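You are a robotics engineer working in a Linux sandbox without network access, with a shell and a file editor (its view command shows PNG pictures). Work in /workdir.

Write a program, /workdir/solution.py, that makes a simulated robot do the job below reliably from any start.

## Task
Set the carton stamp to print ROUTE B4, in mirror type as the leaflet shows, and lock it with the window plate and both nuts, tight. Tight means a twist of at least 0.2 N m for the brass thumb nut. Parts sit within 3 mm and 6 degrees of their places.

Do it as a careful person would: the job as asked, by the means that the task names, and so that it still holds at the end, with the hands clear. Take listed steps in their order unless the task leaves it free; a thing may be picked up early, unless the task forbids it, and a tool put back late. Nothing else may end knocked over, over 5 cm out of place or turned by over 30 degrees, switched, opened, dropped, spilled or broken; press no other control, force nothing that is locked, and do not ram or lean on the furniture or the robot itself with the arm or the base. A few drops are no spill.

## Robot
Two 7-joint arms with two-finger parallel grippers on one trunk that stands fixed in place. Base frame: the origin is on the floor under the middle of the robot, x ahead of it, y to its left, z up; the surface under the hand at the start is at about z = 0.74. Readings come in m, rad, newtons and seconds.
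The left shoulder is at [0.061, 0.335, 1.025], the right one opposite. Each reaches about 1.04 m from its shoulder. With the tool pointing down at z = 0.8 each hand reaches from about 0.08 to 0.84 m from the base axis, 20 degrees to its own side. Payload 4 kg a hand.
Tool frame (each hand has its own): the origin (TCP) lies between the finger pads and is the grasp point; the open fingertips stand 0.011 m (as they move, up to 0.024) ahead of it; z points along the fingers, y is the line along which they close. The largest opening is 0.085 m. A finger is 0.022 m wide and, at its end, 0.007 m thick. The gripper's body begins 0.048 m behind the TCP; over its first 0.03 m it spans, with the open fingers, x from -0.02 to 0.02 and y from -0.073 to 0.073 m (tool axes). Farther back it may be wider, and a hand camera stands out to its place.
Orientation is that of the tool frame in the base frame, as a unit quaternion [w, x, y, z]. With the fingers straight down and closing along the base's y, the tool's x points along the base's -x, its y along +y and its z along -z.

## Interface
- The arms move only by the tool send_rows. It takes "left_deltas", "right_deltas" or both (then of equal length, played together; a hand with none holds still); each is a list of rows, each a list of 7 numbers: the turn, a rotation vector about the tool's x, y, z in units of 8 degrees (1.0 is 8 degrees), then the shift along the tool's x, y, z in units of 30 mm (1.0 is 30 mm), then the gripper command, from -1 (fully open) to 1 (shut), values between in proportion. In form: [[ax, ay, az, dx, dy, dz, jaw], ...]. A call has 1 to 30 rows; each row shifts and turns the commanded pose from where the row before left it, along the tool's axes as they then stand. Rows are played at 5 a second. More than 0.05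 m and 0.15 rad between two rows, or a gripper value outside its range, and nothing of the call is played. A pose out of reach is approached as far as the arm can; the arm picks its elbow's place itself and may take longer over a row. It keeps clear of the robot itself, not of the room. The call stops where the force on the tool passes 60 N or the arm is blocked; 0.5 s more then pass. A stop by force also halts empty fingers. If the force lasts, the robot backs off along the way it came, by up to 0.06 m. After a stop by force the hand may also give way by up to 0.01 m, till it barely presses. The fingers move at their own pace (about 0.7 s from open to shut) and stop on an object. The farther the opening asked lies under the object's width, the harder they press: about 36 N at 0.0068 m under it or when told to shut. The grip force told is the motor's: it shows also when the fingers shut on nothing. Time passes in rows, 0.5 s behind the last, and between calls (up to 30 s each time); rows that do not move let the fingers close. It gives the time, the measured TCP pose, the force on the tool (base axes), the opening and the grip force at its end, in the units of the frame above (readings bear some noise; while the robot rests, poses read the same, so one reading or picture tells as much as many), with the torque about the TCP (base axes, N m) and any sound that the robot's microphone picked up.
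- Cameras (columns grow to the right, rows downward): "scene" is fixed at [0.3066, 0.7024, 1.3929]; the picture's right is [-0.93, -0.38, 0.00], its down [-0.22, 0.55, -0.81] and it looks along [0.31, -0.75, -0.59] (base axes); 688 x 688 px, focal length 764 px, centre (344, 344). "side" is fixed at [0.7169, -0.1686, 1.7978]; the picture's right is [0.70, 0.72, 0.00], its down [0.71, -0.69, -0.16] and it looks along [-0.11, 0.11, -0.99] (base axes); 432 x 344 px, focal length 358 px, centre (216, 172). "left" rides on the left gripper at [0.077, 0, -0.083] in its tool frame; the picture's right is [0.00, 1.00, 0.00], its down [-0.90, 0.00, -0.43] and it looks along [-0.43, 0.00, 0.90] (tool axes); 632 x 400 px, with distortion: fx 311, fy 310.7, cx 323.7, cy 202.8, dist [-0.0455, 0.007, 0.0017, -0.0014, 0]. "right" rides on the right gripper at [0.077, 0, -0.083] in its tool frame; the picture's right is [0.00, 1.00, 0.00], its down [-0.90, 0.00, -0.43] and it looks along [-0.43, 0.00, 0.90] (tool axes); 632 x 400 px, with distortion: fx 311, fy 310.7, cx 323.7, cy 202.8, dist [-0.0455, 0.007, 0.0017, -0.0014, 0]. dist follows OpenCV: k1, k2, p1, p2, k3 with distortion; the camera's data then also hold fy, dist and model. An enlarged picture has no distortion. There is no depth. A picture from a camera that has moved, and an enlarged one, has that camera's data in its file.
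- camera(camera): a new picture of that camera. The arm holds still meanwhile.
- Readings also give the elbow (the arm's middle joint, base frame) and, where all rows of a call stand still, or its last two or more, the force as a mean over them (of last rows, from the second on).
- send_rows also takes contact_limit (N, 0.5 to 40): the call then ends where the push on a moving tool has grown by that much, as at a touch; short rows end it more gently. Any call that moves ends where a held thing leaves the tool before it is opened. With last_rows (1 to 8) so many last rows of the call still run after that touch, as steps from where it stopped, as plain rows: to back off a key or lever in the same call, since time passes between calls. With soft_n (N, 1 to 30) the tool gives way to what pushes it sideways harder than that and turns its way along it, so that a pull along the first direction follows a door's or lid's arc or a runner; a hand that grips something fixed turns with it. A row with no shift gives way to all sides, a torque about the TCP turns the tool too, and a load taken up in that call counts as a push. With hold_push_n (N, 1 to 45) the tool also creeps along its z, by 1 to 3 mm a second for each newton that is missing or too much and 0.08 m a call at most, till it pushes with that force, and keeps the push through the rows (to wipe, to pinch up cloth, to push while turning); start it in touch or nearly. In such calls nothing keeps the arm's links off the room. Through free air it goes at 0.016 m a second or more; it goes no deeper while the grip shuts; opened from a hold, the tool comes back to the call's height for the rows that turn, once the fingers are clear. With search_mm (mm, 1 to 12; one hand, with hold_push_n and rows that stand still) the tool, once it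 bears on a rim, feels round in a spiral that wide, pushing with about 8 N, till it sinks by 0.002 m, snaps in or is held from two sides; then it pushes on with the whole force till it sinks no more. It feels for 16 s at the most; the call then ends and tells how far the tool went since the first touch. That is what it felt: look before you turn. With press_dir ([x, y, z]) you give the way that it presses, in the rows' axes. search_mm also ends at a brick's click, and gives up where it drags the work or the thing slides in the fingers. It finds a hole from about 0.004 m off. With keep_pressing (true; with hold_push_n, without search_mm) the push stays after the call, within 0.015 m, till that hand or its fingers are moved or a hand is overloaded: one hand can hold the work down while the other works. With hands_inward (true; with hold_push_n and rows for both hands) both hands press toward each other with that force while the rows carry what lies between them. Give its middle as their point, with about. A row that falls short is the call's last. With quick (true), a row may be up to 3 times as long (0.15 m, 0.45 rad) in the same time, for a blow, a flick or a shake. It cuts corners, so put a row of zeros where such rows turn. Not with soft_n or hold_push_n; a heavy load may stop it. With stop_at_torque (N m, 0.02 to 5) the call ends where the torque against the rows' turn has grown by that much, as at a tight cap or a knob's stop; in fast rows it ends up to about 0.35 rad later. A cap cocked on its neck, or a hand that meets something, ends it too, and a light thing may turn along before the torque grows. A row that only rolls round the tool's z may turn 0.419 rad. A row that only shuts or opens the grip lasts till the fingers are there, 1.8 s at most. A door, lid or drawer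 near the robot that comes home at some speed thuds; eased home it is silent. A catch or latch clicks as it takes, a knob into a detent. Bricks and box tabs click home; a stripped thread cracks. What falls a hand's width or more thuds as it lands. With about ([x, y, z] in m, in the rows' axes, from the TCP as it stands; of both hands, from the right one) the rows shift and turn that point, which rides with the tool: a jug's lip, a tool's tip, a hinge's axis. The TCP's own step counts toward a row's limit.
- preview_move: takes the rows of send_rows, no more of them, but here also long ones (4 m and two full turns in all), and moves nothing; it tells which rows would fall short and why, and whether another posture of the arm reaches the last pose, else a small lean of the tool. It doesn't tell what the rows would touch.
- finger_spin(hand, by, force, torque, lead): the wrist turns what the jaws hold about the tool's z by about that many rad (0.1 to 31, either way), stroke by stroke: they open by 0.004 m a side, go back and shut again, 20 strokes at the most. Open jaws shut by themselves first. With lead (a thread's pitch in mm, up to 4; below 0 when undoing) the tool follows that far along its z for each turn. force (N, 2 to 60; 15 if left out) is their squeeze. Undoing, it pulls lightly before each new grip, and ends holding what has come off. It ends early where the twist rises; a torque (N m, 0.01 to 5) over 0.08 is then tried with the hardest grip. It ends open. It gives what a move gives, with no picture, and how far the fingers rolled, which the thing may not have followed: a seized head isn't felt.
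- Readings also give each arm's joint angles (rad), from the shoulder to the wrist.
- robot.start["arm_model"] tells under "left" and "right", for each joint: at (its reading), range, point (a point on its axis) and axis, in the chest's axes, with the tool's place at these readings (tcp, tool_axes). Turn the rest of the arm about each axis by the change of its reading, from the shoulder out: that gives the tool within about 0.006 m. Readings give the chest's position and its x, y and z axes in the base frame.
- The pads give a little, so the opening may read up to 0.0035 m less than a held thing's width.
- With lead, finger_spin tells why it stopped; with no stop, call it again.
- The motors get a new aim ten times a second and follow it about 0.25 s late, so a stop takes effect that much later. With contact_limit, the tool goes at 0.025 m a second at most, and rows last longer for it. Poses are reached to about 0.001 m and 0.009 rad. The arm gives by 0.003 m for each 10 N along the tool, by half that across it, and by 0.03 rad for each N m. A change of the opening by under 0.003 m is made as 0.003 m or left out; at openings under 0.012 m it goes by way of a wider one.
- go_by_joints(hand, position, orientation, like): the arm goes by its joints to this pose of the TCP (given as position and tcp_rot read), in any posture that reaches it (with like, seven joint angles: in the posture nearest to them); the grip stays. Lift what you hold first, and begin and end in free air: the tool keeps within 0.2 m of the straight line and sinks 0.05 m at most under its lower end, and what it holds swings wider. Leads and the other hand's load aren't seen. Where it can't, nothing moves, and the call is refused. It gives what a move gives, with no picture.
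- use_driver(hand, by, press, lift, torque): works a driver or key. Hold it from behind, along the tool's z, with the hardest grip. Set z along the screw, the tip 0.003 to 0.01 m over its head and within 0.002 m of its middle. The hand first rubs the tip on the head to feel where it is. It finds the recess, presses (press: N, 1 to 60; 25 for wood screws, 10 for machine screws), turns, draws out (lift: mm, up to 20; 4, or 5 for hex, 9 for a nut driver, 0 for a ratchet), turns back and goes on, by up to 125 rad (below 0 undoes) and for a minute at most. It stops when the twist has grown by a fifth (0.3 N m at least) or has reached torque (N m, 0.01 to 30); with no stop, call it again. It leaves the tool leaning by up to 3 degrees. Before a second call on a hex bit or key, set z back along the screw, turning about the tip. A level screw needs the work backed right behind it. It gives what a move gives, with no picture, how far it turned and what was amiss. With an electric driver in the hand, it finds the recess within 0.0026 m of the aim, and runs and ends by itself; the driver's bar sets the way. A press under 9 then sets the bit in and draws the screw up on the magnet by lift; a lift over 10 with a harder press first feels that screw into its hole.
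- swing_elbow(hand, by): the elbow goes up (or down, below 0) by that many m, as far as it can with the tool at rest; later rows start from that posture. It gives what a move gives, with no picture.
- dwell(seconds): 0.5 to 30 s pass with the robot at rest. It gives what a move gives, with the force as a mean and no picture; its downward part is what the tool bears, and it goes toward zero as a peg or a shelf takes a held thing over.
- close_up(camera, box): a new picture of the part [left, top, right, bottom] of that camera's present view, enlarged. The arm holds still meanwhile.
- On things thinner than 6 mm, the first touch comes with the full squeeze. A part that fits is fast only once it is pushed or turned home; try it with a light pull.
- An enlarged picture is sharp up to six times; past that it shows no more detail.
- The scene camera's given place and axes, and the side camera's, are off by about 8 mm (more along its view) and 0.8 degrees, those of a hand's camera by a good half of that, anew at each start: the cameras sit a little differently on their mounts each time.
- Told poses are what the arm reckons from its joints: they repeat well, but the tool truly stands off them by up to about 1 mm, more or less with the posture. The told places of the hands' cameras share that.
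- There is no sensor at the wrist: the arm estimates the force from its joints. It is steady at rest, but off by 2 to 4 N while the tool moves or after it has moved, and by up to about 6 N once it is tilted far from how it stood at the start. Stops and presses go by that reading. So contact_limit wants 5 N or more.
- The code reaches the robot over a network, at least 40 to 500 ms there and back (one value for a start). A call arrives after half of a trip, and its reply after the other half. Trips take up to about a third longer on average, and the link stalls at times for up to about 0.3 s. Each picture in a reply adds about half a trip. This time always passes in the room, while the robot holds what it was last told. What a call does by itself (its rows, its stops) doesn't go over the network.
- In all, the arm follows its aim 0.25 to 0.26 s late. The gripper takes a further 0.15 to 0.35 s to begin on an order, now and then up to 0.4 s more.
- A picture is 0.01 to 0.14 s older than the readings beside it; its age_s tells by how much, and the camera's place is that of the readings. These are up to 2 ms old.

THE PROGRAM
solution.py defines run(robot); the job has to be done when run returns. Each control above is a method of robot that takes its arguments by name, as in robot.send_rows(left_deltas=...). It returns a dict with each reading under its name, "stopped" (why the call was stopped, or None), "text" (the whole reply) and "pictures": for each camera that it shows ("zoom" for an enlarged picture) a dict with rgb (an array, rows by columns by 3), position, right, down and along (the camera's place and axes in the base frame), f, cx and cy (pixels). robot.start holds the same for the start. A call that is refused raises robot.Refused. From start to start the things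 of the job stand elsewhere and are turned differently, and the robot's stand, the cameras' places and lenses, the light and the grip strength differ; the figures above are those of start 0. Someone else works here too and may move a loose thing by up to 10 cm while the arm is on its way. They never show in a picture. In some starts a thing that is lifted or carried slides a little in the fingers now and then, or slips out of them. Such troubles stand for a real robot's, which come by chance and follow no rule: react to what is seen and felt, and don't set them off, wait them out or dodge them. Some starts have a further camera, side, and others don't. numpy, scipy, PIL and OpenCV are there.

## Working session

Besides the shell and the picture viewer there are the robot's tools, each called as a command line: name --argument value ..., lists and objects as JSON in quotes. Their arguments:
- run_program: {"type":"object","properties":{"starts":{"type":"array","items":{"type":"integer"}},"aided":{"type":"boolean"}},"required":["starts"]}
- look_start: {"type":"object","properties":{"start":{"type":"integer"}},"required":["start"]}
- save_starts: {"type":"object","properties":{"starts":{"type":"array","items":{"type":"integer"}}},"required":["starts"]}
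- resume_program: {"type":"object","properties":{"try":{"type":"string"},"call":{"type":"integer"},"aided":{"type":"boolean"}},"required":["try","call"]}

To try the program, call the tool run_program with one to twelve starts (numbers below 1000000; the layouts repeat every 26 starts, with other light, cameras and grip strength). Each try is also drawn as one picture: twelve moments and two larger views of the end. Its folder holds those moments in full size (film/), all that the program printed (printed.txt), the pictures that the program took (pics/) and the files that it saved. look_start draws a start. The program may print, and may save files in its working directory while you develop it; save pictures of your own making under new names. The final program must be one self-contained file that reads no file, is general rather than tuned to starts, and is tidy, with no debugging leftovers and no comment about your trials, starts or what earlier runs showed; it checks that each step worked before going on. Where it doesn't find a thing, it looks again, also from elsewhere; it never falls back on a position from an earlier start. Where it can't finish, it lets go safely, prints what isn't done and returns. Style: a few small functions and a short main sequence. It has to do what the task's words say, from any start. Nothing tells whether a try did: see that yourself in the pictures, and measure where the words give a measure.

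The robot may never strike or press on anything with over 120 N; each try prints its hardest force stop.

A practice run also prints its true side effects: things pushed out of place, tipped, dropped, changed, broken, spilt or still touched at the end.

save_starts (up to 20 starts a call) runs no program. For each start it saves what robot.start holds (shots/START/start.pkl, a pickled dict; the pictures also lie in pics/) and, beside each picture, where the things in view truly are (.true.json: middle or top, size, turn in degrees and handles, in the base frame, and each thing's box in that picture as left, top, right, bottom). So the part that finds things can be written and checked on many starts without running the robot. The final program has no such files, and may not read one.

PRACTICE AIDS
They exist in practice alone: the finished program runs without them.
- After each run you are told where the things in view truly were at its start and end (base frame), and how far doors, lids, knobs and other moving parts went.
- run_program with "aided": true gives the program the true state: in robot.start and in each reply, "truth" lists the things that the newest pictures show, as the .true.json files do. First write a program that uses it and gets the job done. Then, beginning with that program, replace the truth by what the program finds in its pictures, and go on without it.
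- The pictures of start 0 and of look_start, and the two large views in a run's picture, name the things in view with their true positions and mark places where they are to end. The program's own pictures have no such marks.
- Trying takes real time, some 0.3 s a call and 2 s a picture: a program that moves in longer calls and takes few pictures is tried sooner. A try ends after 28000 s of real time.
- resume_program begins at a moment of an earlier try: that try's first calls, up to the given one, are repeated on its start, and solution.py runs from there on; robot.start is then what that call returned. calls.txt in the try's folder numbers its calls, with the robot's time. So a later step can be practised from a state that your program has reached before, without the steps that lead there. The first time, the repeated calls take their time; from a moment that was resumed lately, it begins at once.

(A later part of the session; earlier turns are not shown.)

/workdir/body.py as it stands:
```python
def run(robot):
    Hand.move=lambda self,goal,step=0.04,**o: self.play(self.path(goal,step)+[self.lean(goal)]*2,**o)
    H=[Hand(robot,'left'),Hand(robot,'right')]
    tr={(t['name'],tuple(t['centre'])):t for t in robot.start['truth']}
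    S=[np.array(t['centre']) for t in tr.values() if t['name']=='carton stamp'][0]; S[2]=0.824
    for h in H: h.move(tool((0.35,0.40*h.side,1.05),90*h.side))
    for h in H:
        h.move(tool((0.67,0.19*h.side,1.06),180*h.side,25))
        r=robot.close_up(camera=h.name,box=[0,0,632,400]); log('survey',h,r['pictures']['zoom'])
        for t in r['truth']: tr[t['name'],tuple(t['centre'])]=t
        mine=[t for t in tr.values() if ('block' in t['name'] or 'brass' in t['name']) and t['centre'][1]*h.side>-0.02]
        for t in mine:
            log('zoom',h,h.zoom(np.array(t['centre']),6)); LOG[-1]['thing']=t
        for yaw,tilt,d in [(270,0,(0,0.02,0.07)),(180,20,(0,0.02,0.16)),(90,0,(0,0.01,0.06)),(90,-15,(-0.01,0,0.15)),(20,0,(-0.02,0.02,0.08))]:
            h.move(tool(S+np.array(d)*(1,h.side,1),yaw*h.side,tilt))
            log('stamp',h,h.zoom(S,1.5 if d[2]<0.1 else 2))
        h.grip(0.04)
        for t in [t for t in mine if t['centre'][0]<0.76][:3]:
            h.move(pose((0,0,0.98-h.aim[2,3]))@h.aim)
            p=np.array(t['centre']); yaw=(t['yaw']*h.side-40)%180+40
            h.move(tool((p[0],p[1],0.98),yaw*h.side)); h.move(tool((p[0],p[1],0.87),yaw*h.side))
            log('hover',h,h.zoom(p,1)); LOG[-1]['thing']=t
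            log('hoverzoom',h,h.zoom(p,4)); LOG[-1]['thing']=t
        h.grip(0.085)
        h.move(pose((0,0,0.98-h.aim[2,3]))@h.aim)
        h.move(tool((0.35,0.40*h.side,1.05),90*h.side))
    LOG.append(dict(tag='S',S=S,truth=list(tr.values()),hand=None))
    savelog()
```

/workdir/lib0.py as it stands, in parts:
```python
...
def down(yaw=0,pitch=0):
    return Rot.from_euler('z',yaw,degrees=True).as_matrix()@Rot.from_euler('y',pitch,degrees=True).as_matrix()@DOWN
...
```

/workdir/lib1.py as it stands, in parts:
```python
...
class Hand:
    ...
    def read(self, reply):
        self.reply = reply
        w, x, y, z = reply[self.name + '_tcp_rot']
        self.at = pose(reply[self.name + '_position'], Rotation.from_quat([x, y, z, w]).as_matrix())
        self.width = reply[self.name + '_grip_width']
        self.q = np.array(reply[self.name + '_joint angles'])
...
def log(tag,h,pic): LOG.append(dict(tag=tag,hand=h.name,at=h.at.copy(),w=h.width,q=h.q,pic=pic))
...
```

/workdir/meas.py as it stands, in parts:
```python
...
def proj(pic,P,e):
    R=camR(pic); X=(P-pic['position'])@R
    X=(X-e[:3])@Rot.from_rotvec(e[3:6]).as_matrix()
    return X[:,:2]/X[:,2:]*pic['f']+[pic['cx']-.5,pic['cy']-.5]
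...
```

run_program --starts '[3,7,11,12,16,24]' --aided true

```text
start 3: the program ran to its end; ended at 126 s after 76 calls; force stops 0; side effects: none; picture: runs/012_start3/film.png
truly, at the start (base frame, m): letter r block middle [0.498, 0.229, 0.758], turned -32.0 degrees; letter o block middle [0.745, -0.269, 0.758], turned -3.0 degrees; letter u block middle [0.549, -0.273, 0.758], turned 38.0 degrees; letter t block middle [0.59, -0.059, 0.758], turned 2.0 degrees; letter e block middle [0.555, 0.052, 0.758], turned -144.0 degrees; letter b block middle [0.844, -0.064, 0.758], turned -6.0 degrees; figure four block middle [0.529, -0.045, 0.758], turned 92.0 degrees; window plate middle [0.795, -0.08, 0.757], turned -90.0 degrees; brass thumb nut middle [0.623, 0.133, 0.746], turned 64.0 degrees; brass thumb nut middle [0.426, -0.339, 0.746], turned -155.0 degrees; figure two block middle [0.675, 0.12, 0.758], turned -96.0 degrees; carton stamp middle [0.665, -0.08, 0.795], turned -90.0 degrees
truly, at the end (base frame, m): letter r block middle [0.498, 0.229, 0.758], turned -32.0 degrees; letter o block middle [0.745, -0.269, 0.758], turned -3.0 degrees; letter u block middle [0.549, -0.273, 0.758], turned 38.0 degrees; letter t block middle [0.59, -0.059, 0.758], turned 2.0 degrees; letter e block middle [0.555, 0.052, 0.758], turned -144.0 degrees; letter b block middle [0.844, -0.064, 0.758], turned -6.0 degrees; figure four block middle [0.529, -0.045, 0.758], turned 92.0 degrees; window plate middle [0.795, -0.08, 0.757], turned -90.0 degrees; brass thumb nut middle [0.623, 0.133, 0.746], turned 64.0 degrees; brass thumb nut middle [0.426, -0.339, 0.746], turned -155.0 degrees; black thumb nut middle [0.575, 0.432, 0.746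], turned 90.0 degrees; black thumb nut middle [0.575, 0.49, 0.746], turned 90.0 degrees; figure seven block middle [0.635, -0.34, 0.758], turned -95.0 degrees; black thumb nut middle [0.633, 0.432, 0.746], turned 90.0 degrees; black thumb nut middle [0.633, 0.49, 0.746], turned 90.0 degrees

start 7: the program ran to its end; ended at 108 s after 76 calls; force stops 0; side effects: none; picture: runs/012_start7/film.png
truly, at the start (base frame, m): letter r block middle [0.561, 0.288, 0.758], turned 158.0 degrees; letter o block middle [0.743, -0.333, 0.758], turned -68.0 degrees; letter u block middle [0.571, -0.226, 0.758], turned 71.0 degrees; letter t block middle [0.744, 0.247, 0.758], turned 99.0 degrees; letter e block middle [0.566, -0.079, 0.758], turned -120.0 degrees; letter b block middle [0.55, 0.064, 0.758], turned 104.0 degrees; figure four block middle [0.749, -0.243, 0.758], turned 130.0 degrees; window plate middle [0.845, -0.03, 0.757], turned -90.0 degrees; brass thumb nut middle [0.607, 0.068, 0.746], turned -97.0 degrees; brass thumb nut middle [0.548, 0.122, 0.746], turned -36.0 degrees; carton stamp middle [0.715, -0.03, 0.795], turned -90.0 degrees; figure two block middle [0.725, 0.17, 0.758], turned -96.0 degrees
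truly, at the end (base frame, m): letter r block middle [0.561, 0.288, 0.758], turned 158.0 degrees; letter o block middle [0.743, -0.333, 0.758], turned -68.0 degrees; letter u block middle [0.571, -0.226, 0.758], turned 71.0 degrees; letter t block middle [0.744, 0.247, 0.758], turned 99.0 degrees; letter e block middle [0.566, -0.079, 0.758], turned -120.0 degrees; letter b block middle [0.55, 0.064, 0.758], turned 104.0 degrees; figure four block middle [0.749, -0.243, 0.758], turned 130.0 degrees; window plate middle [0.845, -0.03, 0.757], turned -90.0 degrees; brass thumb nut middle [0.607, 0.068, 0.746], turned -97.0 degrees; brass thumb nut middle [0.548, 0.122, 0.746], turned -36.0 degrees; black thumb nut middle [0.625, 0.482, 0.746], turned 90.0 degrees; black thumb nut middle [0.625, 0.54, 0.746], turned 90.0 degrees

start 11: the program ran to its end; ended at 121 s after 71 calls; force stops 0; side effects: none; picture: runs/012_start11/film.png
truly, at the start (base frame, m): letter r block middle [0.456, 0.191, 0.758], turned -15.0 degrees; letter o block middle [0.664, -0.092, 0.758], turned -72.0 degrees; letter u block middle [0.439, 0.084, 0.758], turned -19.0 degrees; letter t block middle [0.732, 0.199, 0.758], turned -171.0 degrees; letter e block middle [0.879, -0.168, 0.758], turned 31.0 degrees; letter b block middle [0.676, 0.377, 0.758], turned -131.0 degrees; figure four block middle [0.545, 0.164, 0.758], turned -121.0 degrees; window plate middle [0.8, 0.114, 0.757], turned -90.0 degrees; brass thumb nut middle [0.578, 0.048, 0.746], turned 5.0 degrees; brass thumb nut middle [0.581, 0.274, 0.746], turned -66.0 degrees; figure seven block middle [0.635, -0.14, 0.758], turned -95.0 degrees; carton stamp middle [0.665, 0.12, 0.795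], turned -90.0 degrees
truly, at the end (base frame, m): letter r block middle [0.456, 0.191, 0.758], turned -15.0 degrees; letter o block middle [0.664, -0.092, 0.758], turned -72.0 degrees; letter u block middle [0.439, 0.084, 0.758], turned -19.0 degrees; letter t block middle [0.732, 0.199, 0.758], turned -171.0 degrees; letter e block middle [0.879, -0.168, 0.758], turned 31.0 degrees; letter b block middle [0.676, 0.377, 0.758], turned -131.0 degrees; figure four block middle [0.545, 0.164, 0.758], turned -121.0 degrees; window plate middle [0.8, 0.114, 0.757], turned -90.0 degrees; brass thumb nut middle [0.578, 0.048, 0.746], turned 5.0 degrees; brass thumb nut middle [0.581, 0.274, 0.746], turned -66.0 degrees; black thumb nut middle [0.575, 0.632, 0.746], turned 90.0 degrees; figure two block middle [0.675, 0.32, 0.758], turned -96.0 degrees

start 12: the program ran to its end; ended at 120 s after 77 calls; force stops 0; side effects: none; picture: runs/012_start12/film.png
truly, at the start (base frame, m): letter r block middle [0.624, 0.229, 0.758], turned 130.0 degrees; letter o block middle [0.72, -0.186, 0.758], turned -69.0 degrees; letter u block middle [0.539, 0.015, 0.758], turned -152.0 degrees; letter t block middle [0.927, 0.295, 0.758], turned -133.0 degrees; letter e block middle [0.558, 0.084, 0.758], turned -17.0 degrees; letter b block middle [0.636, 0.334, 0.758], turned 17.0 degrees; figure four block middle [0.59, -0.163, 0.758], turned 144.0 degrees; window plate middle [0.795, 0.02, 0.757], turned -90.0 degrees; brass thumb nut middle [0.487, 0.148, 0.746], turned 116.0 degrees; brass thumb nut middle [0.56, -0.077, 0.746], turned 18.0 degrees; figure seven block middle [0.635, -0.24, 0.758], turned -95.0 degrees; carton stamp middle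 [0.665, 0.02, 0.795], turned -90.0 degrees; figure two block middle [0.675, 0.22, 0.758], turned -96.0 degrees
truly, at the end (base frame, m): letter r block middle [0.624, 0.229, 0.758], turned 130.0 degrees; letter o block middle [0.72, -0.186, 0.758], turned -69.0 degrees; letter u block middle [0.539, 0.015, 0.758], turned -152.0 degrees; letter t block middle [0.927, 0.295, 0.758], turned -133.0 degrees; letter e block middle [0.558, 0.084, 0.758], turned -17.0 degrees; letter b block middle [0.636, 0.334, 0.758], turned 17.0 degrees; figure four block middle [0.59, -0.163, 0.758], turned 144.0 degrees; window plate middle [0.795, 0.02, 0.757], turned -90.0 degrees; brass thumb nut middle [0.487, 0.148, 0.746], turned 116.0 degrees; brass thumb nut middle [0.56, -0.077, 0.746], turned 18.0 degrees; black thumb nut middle [0.575, 0.532, 0.746], turned 90.0 degrees; black thumb nut middle [0.575, 0.59, 0.746], turned 90.0 degrees; black thumb nut middle [0.633, 0.532, 0.746], turned 90.0 degrees; figure seven block middle [0.635, -0.24, 0.758], turned -95.0 degrees

start 16: the program ran to its end; ended at 119 s after 76 calls; force stops 0; side effects: none; picture: runs/012_start16/film.png
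truly, at the start (base frame, m): letter r block middle [0.622, 0.305, 0.758], turned -110.0 degrees; letter o block middle [0.53, -0.024, 0.758], turned 8.0 degrees; letter u block middle [0.481, -0.054, 0.758], turned 123.0 degrees; letter t block middle [0.764, 0.408, 0.758], turned 90.0 degrees; letter e block middle [0.74, 0.049, 0.758], turned 161.0 degrees; letter b block middle [0.602, 0.357, 0.758], turned -135.0 degrees; figure four block middle [0.524, -0.18, 0.758], turned -121.0 degrees; window plate middle [0.795, 0.07, 0.757], turned -90.0 degrees; brass thumb nut middle [0.702, 0.38, 0.746], turned -127.0 degrees; brass thumb nut middle [0.471, 0.041, 0.746], turned -171.0 degrees; figure seven block middle [0.635, -0.19, 0.758], turned -95.0 degrees; carton stamp middle [0.665, 0.07, 0.795], turned -90.0 degrees
truly, at the end (base frame, m): letter r block middle [0.622, 0.305, 0.758], turned -110.0 degrees; letter o block middle [0.53, -0.024, 0.758], turned 8.0 degrees; letter u block middle [0.481, -0.054, 0.758], turned 123.0 degrees; letter t block middle [0.764, 0.408, 0.758], turned 90.0 degrees; letter e block middle [0.74, 0.049, 0.758], turned 161.0 degrees; letter b block middle [0.602, 0.357, 0.758], turned -135.0 degrees; figure four block middle [0.524, -0.18, 0.758], turned -121.0 degrees; window plate middle [0.795, 0.07, 0.757], turned -90.0 degrees; brass thumb nut middle [0.702, 0.38, 0.746], turned -127.0 degrees; brass thumb nut middle [0.471, 0.041, 0.746], turned -171.0 degrees; black thumb nut middle [0.575, 0.582, 0.746], turned 90.0 degrees; black thumb nut middle [0.575, 0.64, 0.746], turned 90.0 degrees

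start 24: the program ran to its end; ended at 113 s after 76 calls; force stops 0; side effects: none; picture: runs/012_start24/film.png
truly, at the start (base frame, m): letter r block middle [0.638, 0.287, 0.758], turned 87.0 degrees; letter o block middle [0.564, 0.096, 0.758], turned 54.0 degrees; letter u block middle [0.546, -0.052, 0.758], turned -59.0 degrees; letter t block middle [0.734, 0.129, 0.758], turned 170.0 degrees; letter e block middle [0.604, -0.337, 0.758], turned -1.0 degrees; letter b block middle [0.589, 0.198, 0.758], turned 44.0 degrees; figure four block middle [0.876, -0.224, 0.758], turned 131.0 degrees; window plate middle [0.795, 0.02, 0.757], turned -90.0 degrees; brass thumb nut middle [0.758, -0.169, 0.746], turned 83.0 degrees; brass thumb nut middle [0.561, -0.2, 0.746], turned 155.0 degrees; figure seven block middle [0.635, -0.24, 0.758], turned -95.0 degrees; carton stamp middle [0.665, 0.02, 0.795], turned -90.0 degrees; figure two block middle [0.675, 0.22, 0.758], turned -96.0 degrees
truly, at the end (base frame, m): letter r block middle [0.638, 0.287, 0.758], turned 87.0 degrees; letter o block middle [0.564, 0.096, 0.758], turned 54.0 degrees; letter u block middle [0.546, -0.052, 0.758], turned -59.0 degrees; letter t block middle [0.734, 0.129, 0.758], turned 170.0 degrees; letter e block middle [0.604, -0.337, 0.758], turned -1.0 degrees; letter b block middle [0.589, 0.198, 0.758], turned 44.0 degrees; figure four block middle [0.876, -0.224, 0.758], turned 131.0 degrees; window plate middle [0.795, 0.02, 0.757], turned -90.0 degrees; brass thumb nut middle [0.758, -0.169, 0.746], turned 83.0 degrees; brass thumb nut middle [0.561, -0.2, 0.746], turned 155.0 degrees; black thumb nut middle [0.575, 0.532, 0.746], turned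 90.0 degrees; black thumb nut middle [0.575, 0.59, 0.746], turned 90.0 degrees; black thumb nut middle [0.633, 0.532, 0.746], turned 90.0 degrees; figure seven block middle [0.635, -0.24, 0.758], turned -95.0 degrees
```

```bash
cd /workdir && cat > data.py <<'EOF'
import pickle,glob,numpy as np,cv2
def load(s,run='012'): return pickle.load(open(f'/workdir/runs/{run}_start{s}/log.pkl','rb'))
def sheet(ims,cols,name='m.png'):
    H=max(i.shape[0] for i in ims);W=max(i.shape[1] for i in ims)
    ims=[np.pad(i if i.ndim==3 else np.dstack([i]*3),((0,H-i.shape[0]+1),(0,W-i.shape[1]+1),(0,0))) for i in ims]
    while len(ims)%cols: ims.append(ims[0]*0)
    cv2.imwrite(name,np.vstack([np.hstack(ims[i:i+cols]) for i in range(0,len(ims),cols)]))
def bgr(rgb,g=1.0): return np.ascontiguousarray(np.clip(rgb[...,::-1]*g,0,255).astype('uint8'))
EOF
python -c "
from data import *
ims=[cv2.resize(bgr(l['pic']['rgb'],1.2),None,fx=0.8,fy=0.8,interpolation=cv2.INTER_AREA) for s in (3,7,11,12,16,24) for l in load(s) if l['tag']=='survey']
sheet(ims,3)"
```

```text
(no output)
```

View /workdir/m.png

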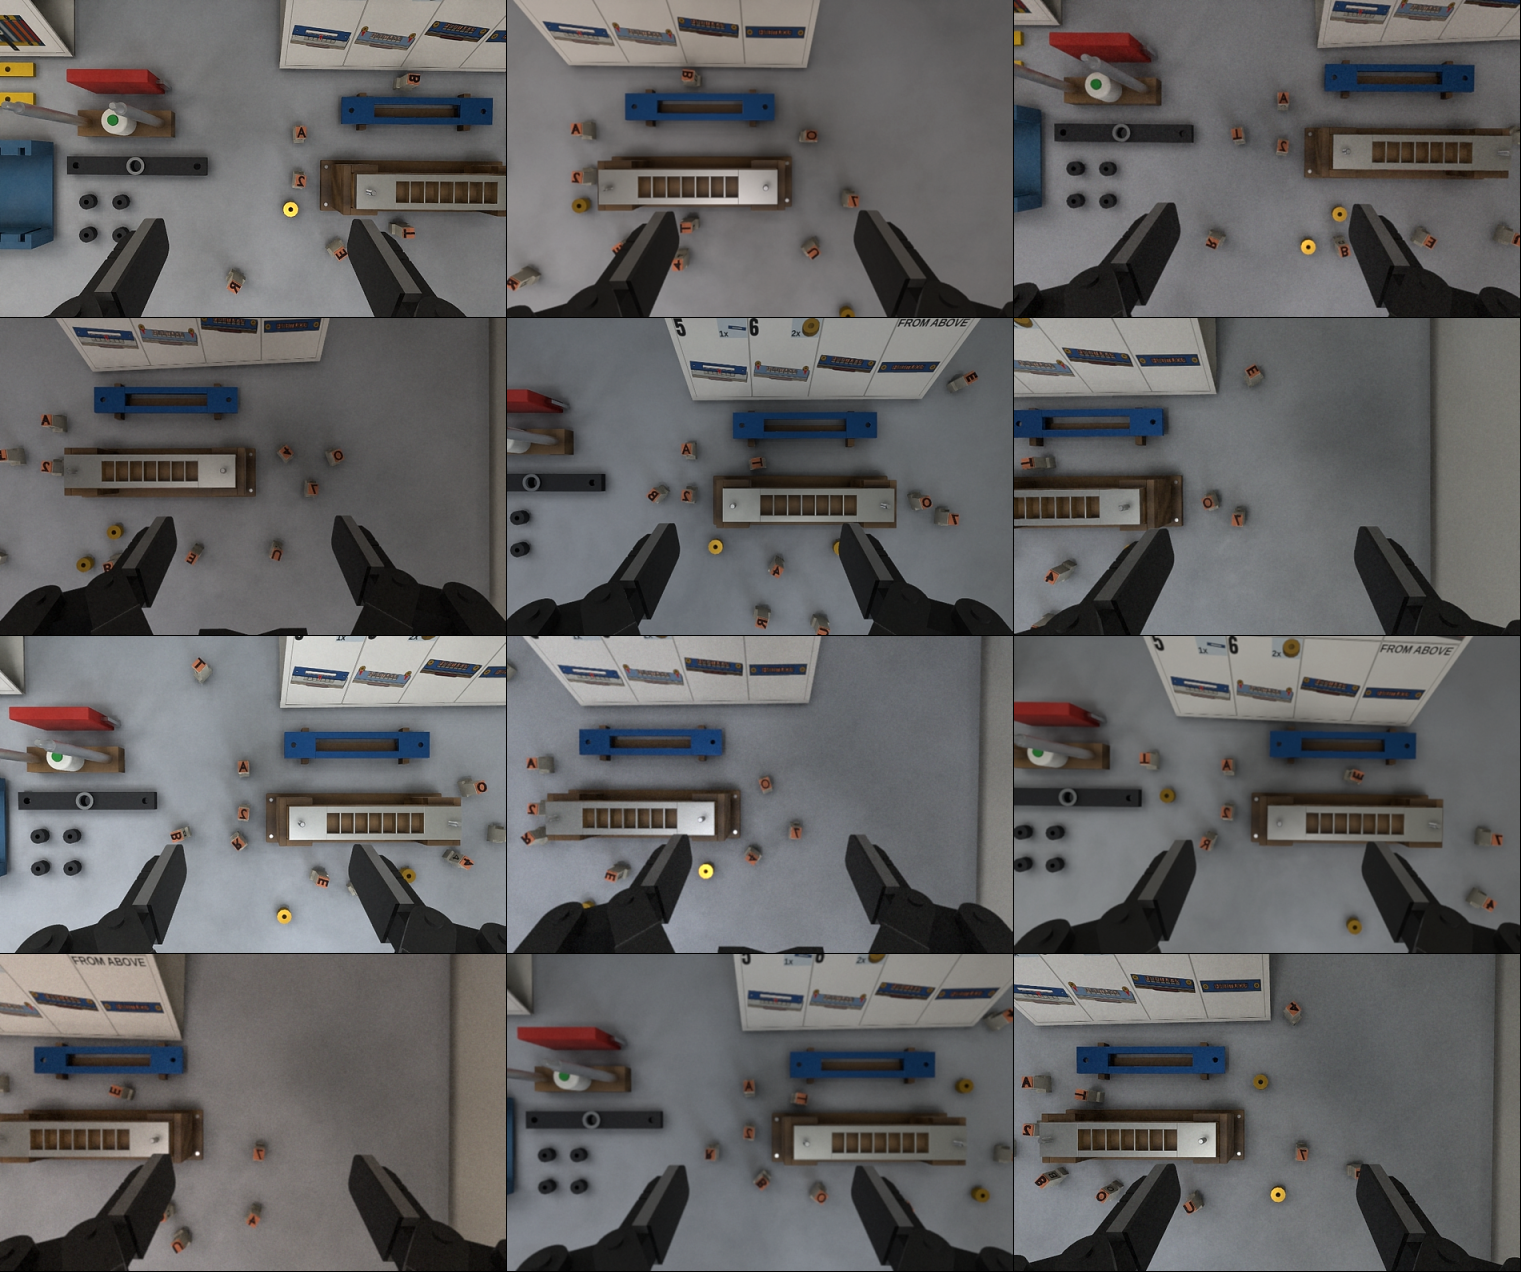

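```bash
mkdir -p /workdir/src && cd /workdir/src && cat > a_geometry.py <<'EOF'
"""Sets the carton stamp to print ROUTE B4 and locks it with the window plate and two nuts.

Lengths are in m. A pose is a 4 x 4 matrix in the base frame. A loose thing has its origin
in the middle of its underside, the stamp in the middle of its top.
"""
import itertools

import cv2
import numpy as np
from numpy.linalg import inv, norm
from scipy.optimize import least_squares
from scipy.spatial import ConvexHull
from scipy.spatial.transform import Rotation

TEXT = 'ROUTEB4'
TABLE, STAMP_TOP, PLATE_REST = 0.74, 0.824, 0.754
POCKET_PITCH, POCKET_DEPTH, STUD_X, STUD_TOP = 0.021, 0.010, 0.112, 0.016
UP = np.array([0.0, 0.0, 1.0])
DOWN = np.diag([-1.0, 1.0, -1.0, 1.0])


class Failed(Exception):
    """A step could not be done."""


# ---------------------------------------------------------------- geometry

def unit(v):
    return v / np.maximum(norm(v, axis=-1, keepdims=True), 1e-12)


def pose(position=(0, 0, 0), turn=(0, 0, 0)):
    T = np.eye(4)
    T[:3, :3], T[:3, 3] = cv2.Rodrigues(np.array(turn, float))[0], position
    return T


def shift(x=0.0, y=0.0, z=0.0):
    return pose((x, y, z))


def spin(axis, degrees):
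    return pose(turn=np.radians(degrees) * np.eye(3)['xyz'.index(axis)])


def tool(position, yaw=0.0, tilt=0.0):
    """Fingers down. At yaw 0 the camera is on the robot's side; tilt lifts the camera."""
    return pose(position) @ spin('z', yaw) @ DOWN @ spin('y', tilt)


def rotvec(T):
    return Rotation.from_matrix(T[:3, :3]).as_rotvec()


def apply(T, points):
    return np.asarray(points) @ T[:3, :3].T + T[:3, 3]


def gap(A, B):
    """Distance and angle in degrees between two poses."""
    return norm(A[:3, 3] - B[:3, 3]), np.degrees(norm(rotvec(inv(A) @ B)))


def grid(xs, ys, zs=(0.0,)):
    return np.stack(np.meshgrid(xs, ys, zs, indexing='ij'), -1)


EOF
cat > b_vision.py <<'EOF'
# ---------------------------------------------------------------- pictures

def orange(rgb):
    return rgb[..., 0] - rgb[..., 1]


def yellow(rgb):
    return rgb[..., 1] - rgb[..., 2]


def blue(rgb):
    return rgb[..., 2] - rgb[..., 0]


def brown(rgb):
    return -rgb[..., 2]


class View:
    """A picture, balanced so that the table is about white, with the pose of its camera."""

    def __init__(self, picture, white, correction):
        self.rgb = cv2.GaussianBlur((picture['rgb'] / white).astype(np.float32), (0, 0), 0.8)
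        self.pose = pose(picture['position'])
        self.pose[:3, :3] = np.c_[picture['right'], picture['down'], picture['along']]
        self.pose = self.pose @ correction
        self.f, self.centre = picture['f'], np.array([picture['cx'], picture['cy']]) - 0.5

    def sample(self, points):
        """The colours at these points; nan outside the picture."""
        p = apply(inv(self.pose), points)
        pixels = (p[..., :2] / np.maximum(p[..., 2:], 1e-3) * self.f + self.centre).astype(np.float32)
        colours = cv2.remap(self.rgb, pixels.reshape(len(p), -1, 2), None, cv2.INTER_LINEAR,
                            borderValue=(np.nan,) * 3)
        return colours.reshape(p.shape)

    def patch(self, T, half_x, half_y, step):
        """The xy plane of T as seen square on, with the points that it shows."""
        points = apply(T, grid(ruler(half_x, step), ruler(half_y, step))[:, :, 0])
        return np.nan_to_num(self.sample(points), nan=1.0), points


def ruler(half, step):
    return np.arange(-round(half / step), round(half / step) + 1) * step


def match(view, T, template, step, colour, reach, yaws):
    """Score and pose of the best fit of a template on the xy plane of T, turned and shifted."""
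    best = -1.0, T
    half = (np.array(template.shape) - 1) // 2
    for yaw in yaws:
        turned = T @ spin('z', yaw)
        rgb, points = view.patch(turned, *(half * step + reach), step)
        scores = cv2.matchTemplate(colour(rgb), template.astype(np.float32), cv2.TM_CCOEFF_NORMED)
        i, j = np.unravel_index(scores.argmax(), scores.shape)
        if scores[i, j] > best[0]:
            turned[:3, 3] = points[i + half[0], j + half[1]]
            best = scores[i, j], turned
    return best


def rectangle(half_x, half_y, low, high, x=0.0, inward=1, count=8):
    """An outline: rows of x, y, the way into the coloured side, and the wall's foot and top."""
    rows = []
    for k, side in itertools.product(np.linspace(-0.75, 0.75, count), (1, -1)):
        rows.append((x + side * half_x, k * half_y, -side * inward, 0, low, high))
        rows.append((x + k * half_x, side * half_y, 0, -side * inward, low, high))
    return np.array(rows)


def circle(radius, low, high):
    return np.array([(radius * np.cos(a), radius * np.sin(a), -np.cos(a), -np.sin(a), low, high)
                     for a in np.radians(np.arange(0, 360, 10))])


def edges(view, T, outline, colour, reach):
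    """Points of the outline, and for each the plane through the camera that holds its edge."""
    camera = inv(view.pose) @ T
    inward = np.c_[outline[:, 2:4], np.zeros(len(outline))]
    along = np.cross(inward, UP)
    wall_seen = ((inv(camera)[:2, 3] - outline[:, :2]) * outline[:, 2:4]).sum(1) < 0
    points = np.c_[outline[:, :2], np.where(wall_seen, outline[:, 4], outline[:, 5])]
    steps = np.linspace(-reach, reach, 41)
    lines = points[:, None] + steps[:, None] * inward[:, None]
    profile = np.mean([colour(view.sample(apply(T, lines + k * along[:, None])))
                       for k in ruler(0.001, 0.0005)], 0)
    rise = np.nan_to_num(profile[:, 4:] - profile[:, :-4])
    peak = rise.argmax(1)
    weight = np.maximum(rise - 0.6 * rise.max(1, keepdims=True), 0) + 1e-9
    weight *= abs(np.arange(37) - peak[:, None]) < 8
    found = points + (weight @ steps[2:-2] / weight.sum(1))[:, None] * inward
    planes = unit(np.cross(apply(camera, found), along @ camera[:3, :3].T))
    clear = (rise.max(1) > 0.02) & (peak > 0) & (peak < 36) & np.isfinite(profile).all(1)
    return points[clear], planes[clear]


def solve(misses, spread, scale):
    """The robust least squares solution; spread tells how far each unknown may plausibly go."""
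    spread = np.array(spread, float)
    free = spread > 0

    def full(x):
        values = np.zeros(len(spread))
        values[free] = x * spread[free]
        return values

    def residuals(x):
        miss = misses(full(x)) / scale
        return np.r_[miss / (1 + miss * miss) ** 0.25, 0.5 * x]

    return full(least_squares(residuals, np.zeros(free.sum()), method='lm', diff_step=1e-4).x)


def fit(view, T, outline, colour, spread, reaches=(0.004, 0.002, 0.001)):
    """Moves T till the outline lies on the colour's edges; also gives the share that does."""
    for reach in reaches:
        points, planes = edges(view, T, outline, colour, reach)
        camera = inv(view.pose) @ T

        def misses(x):
            return (apply(camera @ pose(x[:3], x[3:]), points) * planes).sum(1)

        x = solve(misses, spread, reach / 6)
        T = T @ pose(x[:3], x[3:])
    return (abs(misses(x)) < 0.0005).sum() / len(outline), T


POCKETS = np.vstack([rectangle(0.0095, 0.0155, 0, 0, POCKET_PITCH * k, count=6) for k in range(-3, 4)])
ON_TABLE = (0.01, 0.01, 0, 0, 0, 0.2)


def find_stamp(view, near, reach, yaws):
    """The row of pockets: a coloured slot in the grey top of the stamp."""
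    p = abs(grid(ruler(0.1, 0.002), ruler(0.022, 0.002))[:, :, 0])
    slot = (p[..., 0] < 0.0725) & (p[..., 1] < 0.0155)
    return match(view, near, slot, 0.002, lambda rgb: np.minimum(abs(blue(rgb)) / (rgb.mean(2) + 0.1), 0.4),
                 reach, yaws)


def calibrate(views, stamp):
    """The stamp's pose and the error in the camera's mount, from views of the pockets."""
    seen = []
    for view in views:
        T = find_stamp(view, stamp, 0.03, range(-4, 5, 2))[1]
        share, T = fit(view, T, POCKETS, brown, (0.01, 0.01, 0.01, 0.02, 0.02, 0.05), (0.006, 0.003, 0.001))
        if share > 0.5:
            seen.append((inv(view.pose), *edges(view, T, POCKETS, brown, 0.001)))
    if len(seen) < len(views) - 1:
        raise Failed('the pockets of the stamp are not seen clearly')

    def misses(x):
        T, mount = stamp @ pose(x[:3], x[3:6]), inv(pose(x[6:9], x[9:]))
        return np.concatenate([(apply(mount @ camera @ T, points) * planes).sum(1)
                               for camera, points, planes in seen])

    x = solve(misses, (0.02, 0.02, 0, 0, 0, 0.05) + (0.003,) * 3 + (0.005,) * 3, 0.0005)
    return stamp @ pose(x[:3], x[3:6]), pose(x[6:9], x[9:]), np.median(abs(misses(x)))


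EOF
cd .. && cat > v1.py <<'EOF'
exec(open('src/a_geometry.py').read()+open('src/b_vision.py').read())
from data import *
import time
np.set_printoptions(suppress=True,precision=2,linewidth=170)
CAL={}
for s in (3,7,11,12,16,24):
    L=load(s); S=L[-1]['S']
    for hand in ('left','right'):
        t0=time.time()
        sv=[l['pic'] for l in L if l['tag']=='survey' and l['hand']==hand][0]
        white=np.median(sv['rgb'].reshape(-1,3),0)
        v=View(sv,white,np.eye(4))
        sc,T=find_stamp(v,pose((0.65,0,STAMP_TOP))@spin('z',-90),0.3,range(-30,31,5))
        t1=time.time()
        print(s,hand,white,'score %.2f'%sc,(T[:3,3]-S)*1000,np.degrees(rotvec(T)[2]),end=' | ')
        if sc<0.6: T=pose(S)@spin('z',-90)
        views=[View(l['pic'],white,np.eye(4)) for l in L if l['tag']=='stamp' and l['hand']==hand]
        T,M,r=calibrate(views,T)
        print((T[:3,3]-S)*1000,'%.2f'%np.degrees(rotvec(T)[2]),M[:3,3]*1000,rotvec(M)*1000,'res %.3f'%(r*1000),'%.1f %.1f'%(t1-t0,time.time()-t1))
        CAL[s,hand]=white,M,T
pickle.dump(CAL,open('CAL.pkl','wb'))
EOF
python v1.py
```

```text
3 left [95. 95. 94.] score 1.00 [ 157.95 -188.44    0.  ] -120.00000000000001 | Traceback (most recent call last):
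  File "/workdir/v1.py", line 18, in <module>
    T,M,r=calibrate(views,T)
          ~~~~~~~~~^^^^^^^^^
  File "<string>", line 216, in calibrate
Failed: the pockets of the stamp are not seen clearly
```

```bash
cd /workdir && python - <<'EOF'
s=open('src/b_vision.py').read()
old=s[s.index("def match("):s.index("def rectangle(")]
new='''def match(view, T, templates, step, colour, reach, yaws):
    """Score, name and pose of the template that best fits the xy plane of T, turned and shifted."""
    best = -1.0, None, T
    size = next(iter(templates.values())).shape
    half = (np.array(size) - 1) // 2
    for yaw in yaws:
        turned = T @ spin('z', yaw)
        rgb, points = view.patch(turned, *(half * step + reach), step)
        image = colour(rgb)
        variance = cv2.blur(image * image, size[::-1]) - cv2.blur(image, size[::-1]) ** 2
        contrast = np.sqrt(variance[half[0]:-half[0], half[1]:-half[1]] + 0.03 ** 2)
        for name, template in templates.items():
            scores = cv2.matchTemplate(image, template, cv2.TM_CCORR) / contrast
            i, j = np.unravel_index(scores.argmax(), scores.shape)
            if scores[i, j] > best[0]:
                best = scores[i, j], name, pose(points[i + half[0], j + half[1]], rotvec(turned))
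    return best


def template(image):
    return ((image - image.mean()) / image.std() / image.size).astype(np.float32)


'''
s=s.replace(old,new)
s=s.replace("""    return match(view, near, slot, 0.002, lambda rgb: np.minimum(abs(blue(rgb)) / (rgb.mean(2) + 0.1), 0.4),
                 reach, yaws)""","""    score, _, T = match(view, near, {'stamp': template(slot)}, 0.002, tint, reach, yaws)
    return score, T""")
s=s.replace('''class View:''','''def tint(rgb):
    return np.minimum(abs(blue(rgb)) / (rgb.mean(-1) + 0.1), 0.4)


class View:''')
s=s.replace("        if share > 0.5:","        DBG and print('  share',share,(inv(stamp)@T)[:3,3]*1000)\n        if share > 0.5:")
open('src/b_vision.py','w').write(s)
EOF
sed -i '1i DBG=True' v1.py; python v1.py 2>&1 | head -20
```

```text
3 left [95. 95. 94.] score 0.90 [-7. -6.  0.] -89.99999999999997 |   share 1.0 [-8.09  8.1  11.56]
  share 1.0 [-7.07  4.32 10.67]
  share 0.9404761904761905 [-7.78  7.2  11.32]
  share 0.9642857142857143 [-6.96  4.88 10.7 ]
  share 0.9642857142857143 [-8.12  8.11 10.77]
[1.17 1.6  0.  ] -89.92 [-0.22 -4.54  9.9 ] [ 1.73 -1.66 -3.42] res 0.075 0.2 0.2
3 right [87. 85. 85.] score 0.86 [-1.  4.  0.] -89.99999999999997 |   share 1.0 [6.43 0.49 7.3 ]
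  share 1.0 [4.09 1.43 7.75]
  share 0.5119047619047619 [0.9  1.62 8.64]
  share 0.4642857142857143 [12.03  0.97  6.62]
  share 1.0 [ 2.25 -1.07  7.05]
[0.12 0.2  0.  ] -90.13 [-1.12 -1.84  7.81] [-5.86  3.51  6.26] res 0.093 0.1 0.2
7 left [84. 82. 83.] score 0.93 [1. 0. 0.] -89.99999999999997 |   share 0.9642857142857143 [-3.03 -3.44  2.32]
  share 1.0 [-2.88  1.47  3.35]
  share 0.4642857142857143 [-9.34  3.07  2.88]
  share 0.9523809523809523 [2.48 2.04 3.19]
  share 1.0 [ 3.63 -1.18  2.14]
[1.16 0.21 0.  ] -90.17 [4.59 1.68 3.11] [ 2.56 -7.35 -3.63] res 0.054 0.1 0.2
7 right [74. 73. 72.] score 0.89 [-1.  0.  0.] -89.99999999999997 |   share 1.0 [-1.04  3.21 -7.22]
  share 1.0 [-2.73  1.35 -7.56]
```

```bash
cd /workdir && python - <<'EOF'
s=open('src/b_vision.py').read()
s=s.replace("""        T = find_stamp(view, stamp, 0.03, range(-4, 5, 2))[1]
""","""        T = max((find_stamp(view, stamp @ shift(z=z), 0.03, range(-4, 5, 2)) for z in ruler(0.02, 0.004)),
                key=lambda found: found[0])[1]
""")
s=s.replace("DBG and print('  share',share,(inv(stamp)@T)[:3,3]*1000)","DBG and print('%.2f'%share,end=' ')")
open('src/b_vision.py','w').write(s)
EOF
python v1.py 2>&1 | head -20
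```

```text
3 left [95. 95. 94.] score 0.90 [-7. -6.  0.] -89.99999999999997 | 1.00 1.00 0.47 0.96 1.00 [1.2  1.64 0.  ] -89.90 [ 0.   -4.64  9.94] [ 1.31 -2.69 -3.93] res 0.084 0.1 0.4
3 right [87. 85. 85.] score 0.86 [-1.  4.  0.] -89.99999999999997 | 1.00 1.00 0.45 0.86 1.00 [0.44 0.06 0.  ] -90.34 [-2.18 -0.96  6.72] [-0.57  8.45 10.96] res 0.134 0.1 0.4
7 left [84. 82. 83.] score 0.93 [1. 0. 0.] -89.99999999999997 | 0.96 1.00 0.46 0.95 1.00 [1.16 0.21 0.  ] -90.16 [4.59 1.7  3.11] [ 2.66 -7.34 -3.64] res 0.054 0.1 0.4
7 right [74. 73. 72.] score 0.89 [-1.  0.  0.] -89.99999999999997 | 1.00 1.00 0.47 0.96 1.00 [-0.37 -0.2   0.  ] -89.98 [ 1.4   3.35 -7.75] [6.93 5.56 2.83] res 0.081 0.2 0.4
11 left [83. 86. 88.] score 0.88 [-1.  4.  0.] -89.99999999999997 | 1.00 1.00 0.94 0.70 1.00 [-0.78 -0.03  0.  ] -89.89 [ 2.37 -1.39 -3.59] [-2.24  3.55 -4.43] res 0.103 0.1 0.4
11 right [88. 89. 88.] score 0.79 [-5. -6.  0.] -89.99999999999997 | 0.96 1.00 0.46 0.94 1.00 [-0.07  0.43  0.  ] -90.02 [ 2.93 -0.16 11.15] [0.24 7.25 9.15] res 0.075 0.1 0.4
12 left [113. 116. 120.] score 0.88 [-3. -2.  0.] -89.99999999999997 | 1.00 1.00 0.94 0.95 1.00 [-0.99 -0.08  0.  ] -89.89 [-6.31 -2.31 -1.27] [-2.71  7.2   0.01] res 0.069 0.1 0.4
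12 right [88. 90. 93.] score 0.83 [ 3. -8.  0.] -89.99999999999997 | 1.00 1.00 0.48 0.95 1.00 [-0.41 -0.    0.  ] -89.48 [-3.28  0.87 -8.55] [-7.12  2.05 -5.9 ] res 0.089 0.1 0.4
16 left [84. 84. 85.] score 0.87 [-1.  0.  0.] -89.99999999999997 | 1.00 1.00 0.47 0.93 1.00 [0.67 1.3  0.  ] -89.96 [-5.53 -0.27  1.1 ] [ -3.48   9.25 -12.44] res 0.071 0.1 0.4
16 right [90. 85. 82.] score 0.90 [3. 0. 0.] -89.99999999999997 | 0.95 1.00 0.86 0.93 1.00 [-0.06  0.25  0.  ] -90.32 [-1.63  2.83  6.33] [ 0.74 -5.59  1.41] res 0.126 0.1 0.4
24 left [82. 83. 85.] score 0.88 [-3. -4.  0.] -89.99999999999997 | 1.00 1.00 0.95 0.96 1.00 [1.38 0.2  0.  ] -89.96 [-2.32 -2.91 -1.91] [ 3.37 -4.8  -0.82] res 0.106 0.1 0.4
24 right [80. 81. 82.] score 0.93 [-1.  4.  0.] -89.99999999999997 | 1.00 0.99 0.48 0.46 1.00 Traceback (most recent call last):
  File "/workdir/v1.py", line 19, in <module>
    T,M,r=calibrate(views,T)
          ~~~~~~~~~^^^^^^^^^
  File "<string>", line 230, in calibrate
Failed: the pockets of the stamp are not seen clearly
```

```bash
cd /workdir && python -c "
from data import *
ims=[cv2.resize(bgr(l['pic']['rgb'],1.2),None,fx=0.5,fy=0.5,interpolation=cv2.INTER_AREA) for s in (3,24) for l in load(s) if l['tag']=='stamp']
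sheet(ims,5)"
```

```text
(no output)
```

View /workdir/m.png

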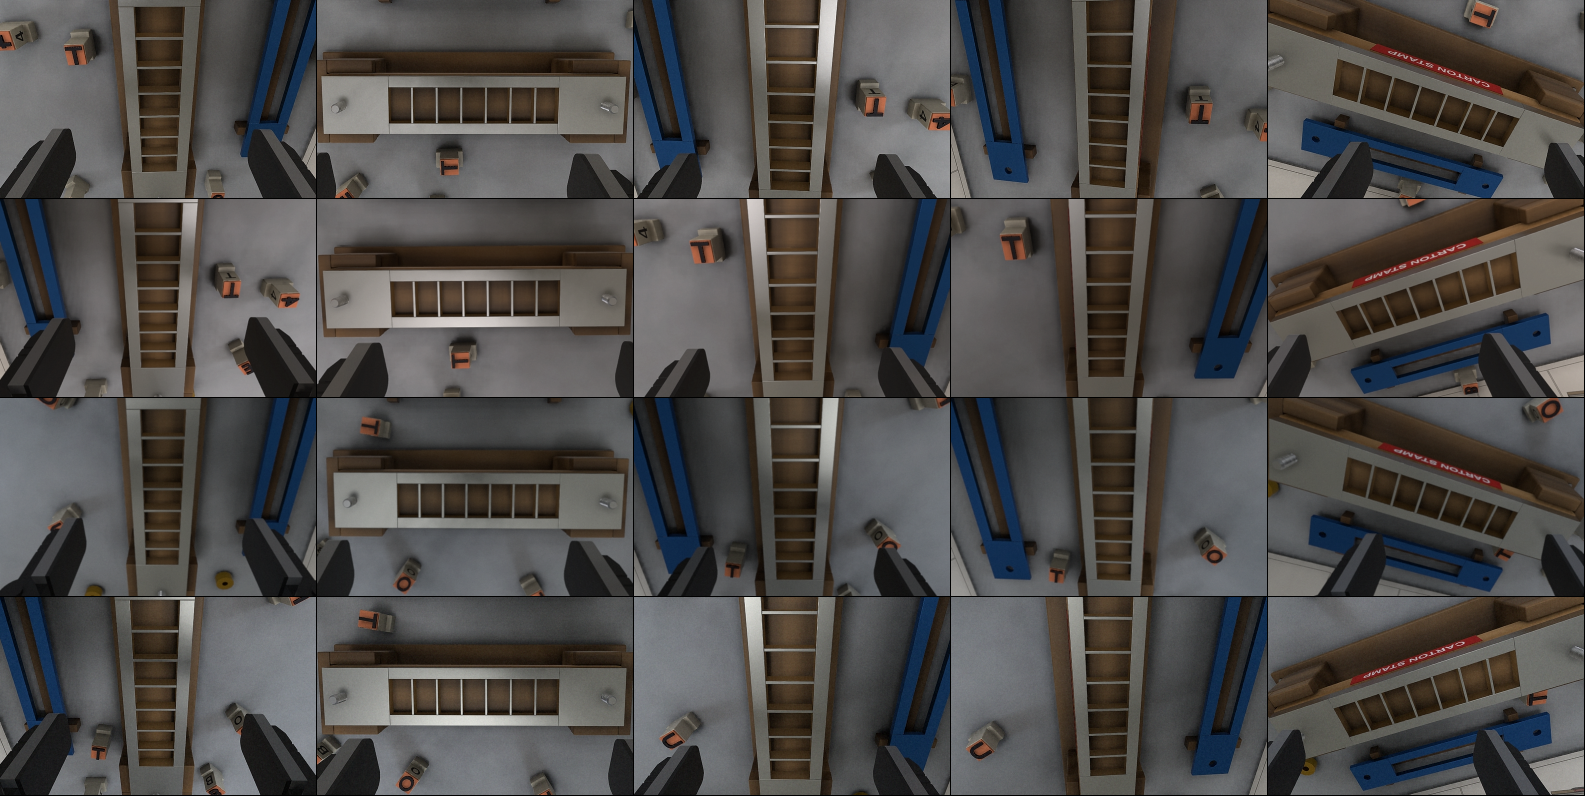

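```bash
cd /workdir && sed -i 's/len(views) - 1:/len(views) - 2:/' src/b_vision.py && python v1.py | tail -1 && cat > v2.py <<'EOF'
DBG=False
exec(open('src/a_geometry.py').read()+open('src/b_vision.py').read())
from data import *
np.set_printoptions(suppress=True,precision=2,linewidth=170)
CAL=pickle.load(open('CAL.pkl','rb'))
PAD=rectangle(0.0085,0.0097,0.032,0.0336)
G={}
NAME={'four':'4','seven':'7','two':'2'}
for s in (3,7,11,12,16,24):
    for l in load(s):
        if l['tag'] in('zoom','hoverzoom') and 'block' in l['thing']['name']:
            t=l['thing']; n=t['name'].split()[1]; n=NAME.get(n,n.upper())
            white,M,_=CAL[s,l['hand']]; v=View(l['pic'],white,M)
            T0=pose((*t['centre'][:2],TABLE))@spin('z',t['yaw'])
            sh,T=fit(v,T0,PAD,orange,ON_TABLE)
            if sh>0.8:
                G.setdefault(n,[]).append(v.patch(T@shift(z=0.0348),0.012,0.012,0.0001)[0])
            if l['tag']=='hoverzoom': print(s,n,'%.2f'%sh,(T-T0)[:2,3]*1000,'%.1f'%np.degrees(rotvec(inv(T0)@T)[2]),end=' | ')
pickle.dump({n:np.median(g,0) for n,g in G.items()},open('G.pkl','wb'))
ims=[]
for n,g in sorted(G.items()):
    im=bgr(np.median(g,0).transpose(1,0,2)[::-1],170); im=cv2.resize(im,None,fx=1.3,fy=1.3)
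    for k in range(0,25,2): im[k*13,::6]=(0,255,0); im[::6,k*13]=(0,255,0)
    cv2.putText(im,f'{n} {len(g)}',(3,14),0,0.5,(255,0,0),1); ims.append(im)
sheet(ims,5)
EOF
python v2.py
```

```text
24 right [80. 81. 82.] score 0.93 [-1.  4.  0.] -89.99999999999997 | 1.00 0.99 0.48 0.46 1.00 [0.35 0.21 0.  ] -90.31 [ 2.91 -1.99  8.84] [-6.77 -9.52  6.01] res 0.085 0.1 0.4
3 R 1.00 [0.81 1.24] 0.3 | 3 E 1.00 [1.   1.36] 0.4 | 3 O 1.00 [-0.59  0.53] -0.7 | 3 U 1.00 [-0.25  0.33] -0.2 | 3 T 1.00 [0.55 0.28] -0.1 | 7 R 1.00 [ 0.34 -0.04] -0.4 | 7 T 1.00 [1.53 0.47] -0.9 | 7 B 1.00 [0.86 0.48] -0.4 | 7 O 1.00 [ 0.07 -0.81] 0.5 | 7 U 1.00 [-0.16 -0.68] 0.5 | 7 E 1.00 [-0.2  -0.14] -0.1 | 11 R 1.00 [-0.86  0.03] -0.0 | 11 U 1.00 [-0.49  0.31] 0.6 | 11 T 1.00 [-0.91 -0.13] -0.0 | 11 O 1.00 [0.21 0.04] 0.4 | 11 7 1.00 [0.11 0.48] -0.2 | 12 R 1.00 [-1.36  0.06] -0.1 | 12 U 1.00 [-1.42 -0.62] -0.4 | 12 E 1.00 [-1.53 -0.12] 0.1 | 12 O 1.00 [-0.4  -0.59] -0.0 | 12 U 1.00 [-0.68 -0.03] -0.2 | 12 4 1.00 [ 0.35 -0.01] 0.8 | 16 R 1.00 [0.66 0.94] 0.1 | 16 E 1.00 [0.53 0.84] 0.3 | 16 B 1.00 [0.3  0.97] -0.3 | 16 O 1.00 [-0.18  0.38] -0.3 | 16 U 1.00 [-0.36  0.  ] -0.3 | 16 4 1.00 [0.01 0.29] -0.2 | 24 R 1.00 [ 1.99 -0.15] -0.2 | 24 O 1.00 [ 1.92 -0.08] 0.4 | 24 T 1.00 [1.33 0.64] -0.4 | 24 U 1.00 [0.31 0.36] -0.8 | 24 E 1.00 [ 0.09 -0.65] -0.5 | 
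```

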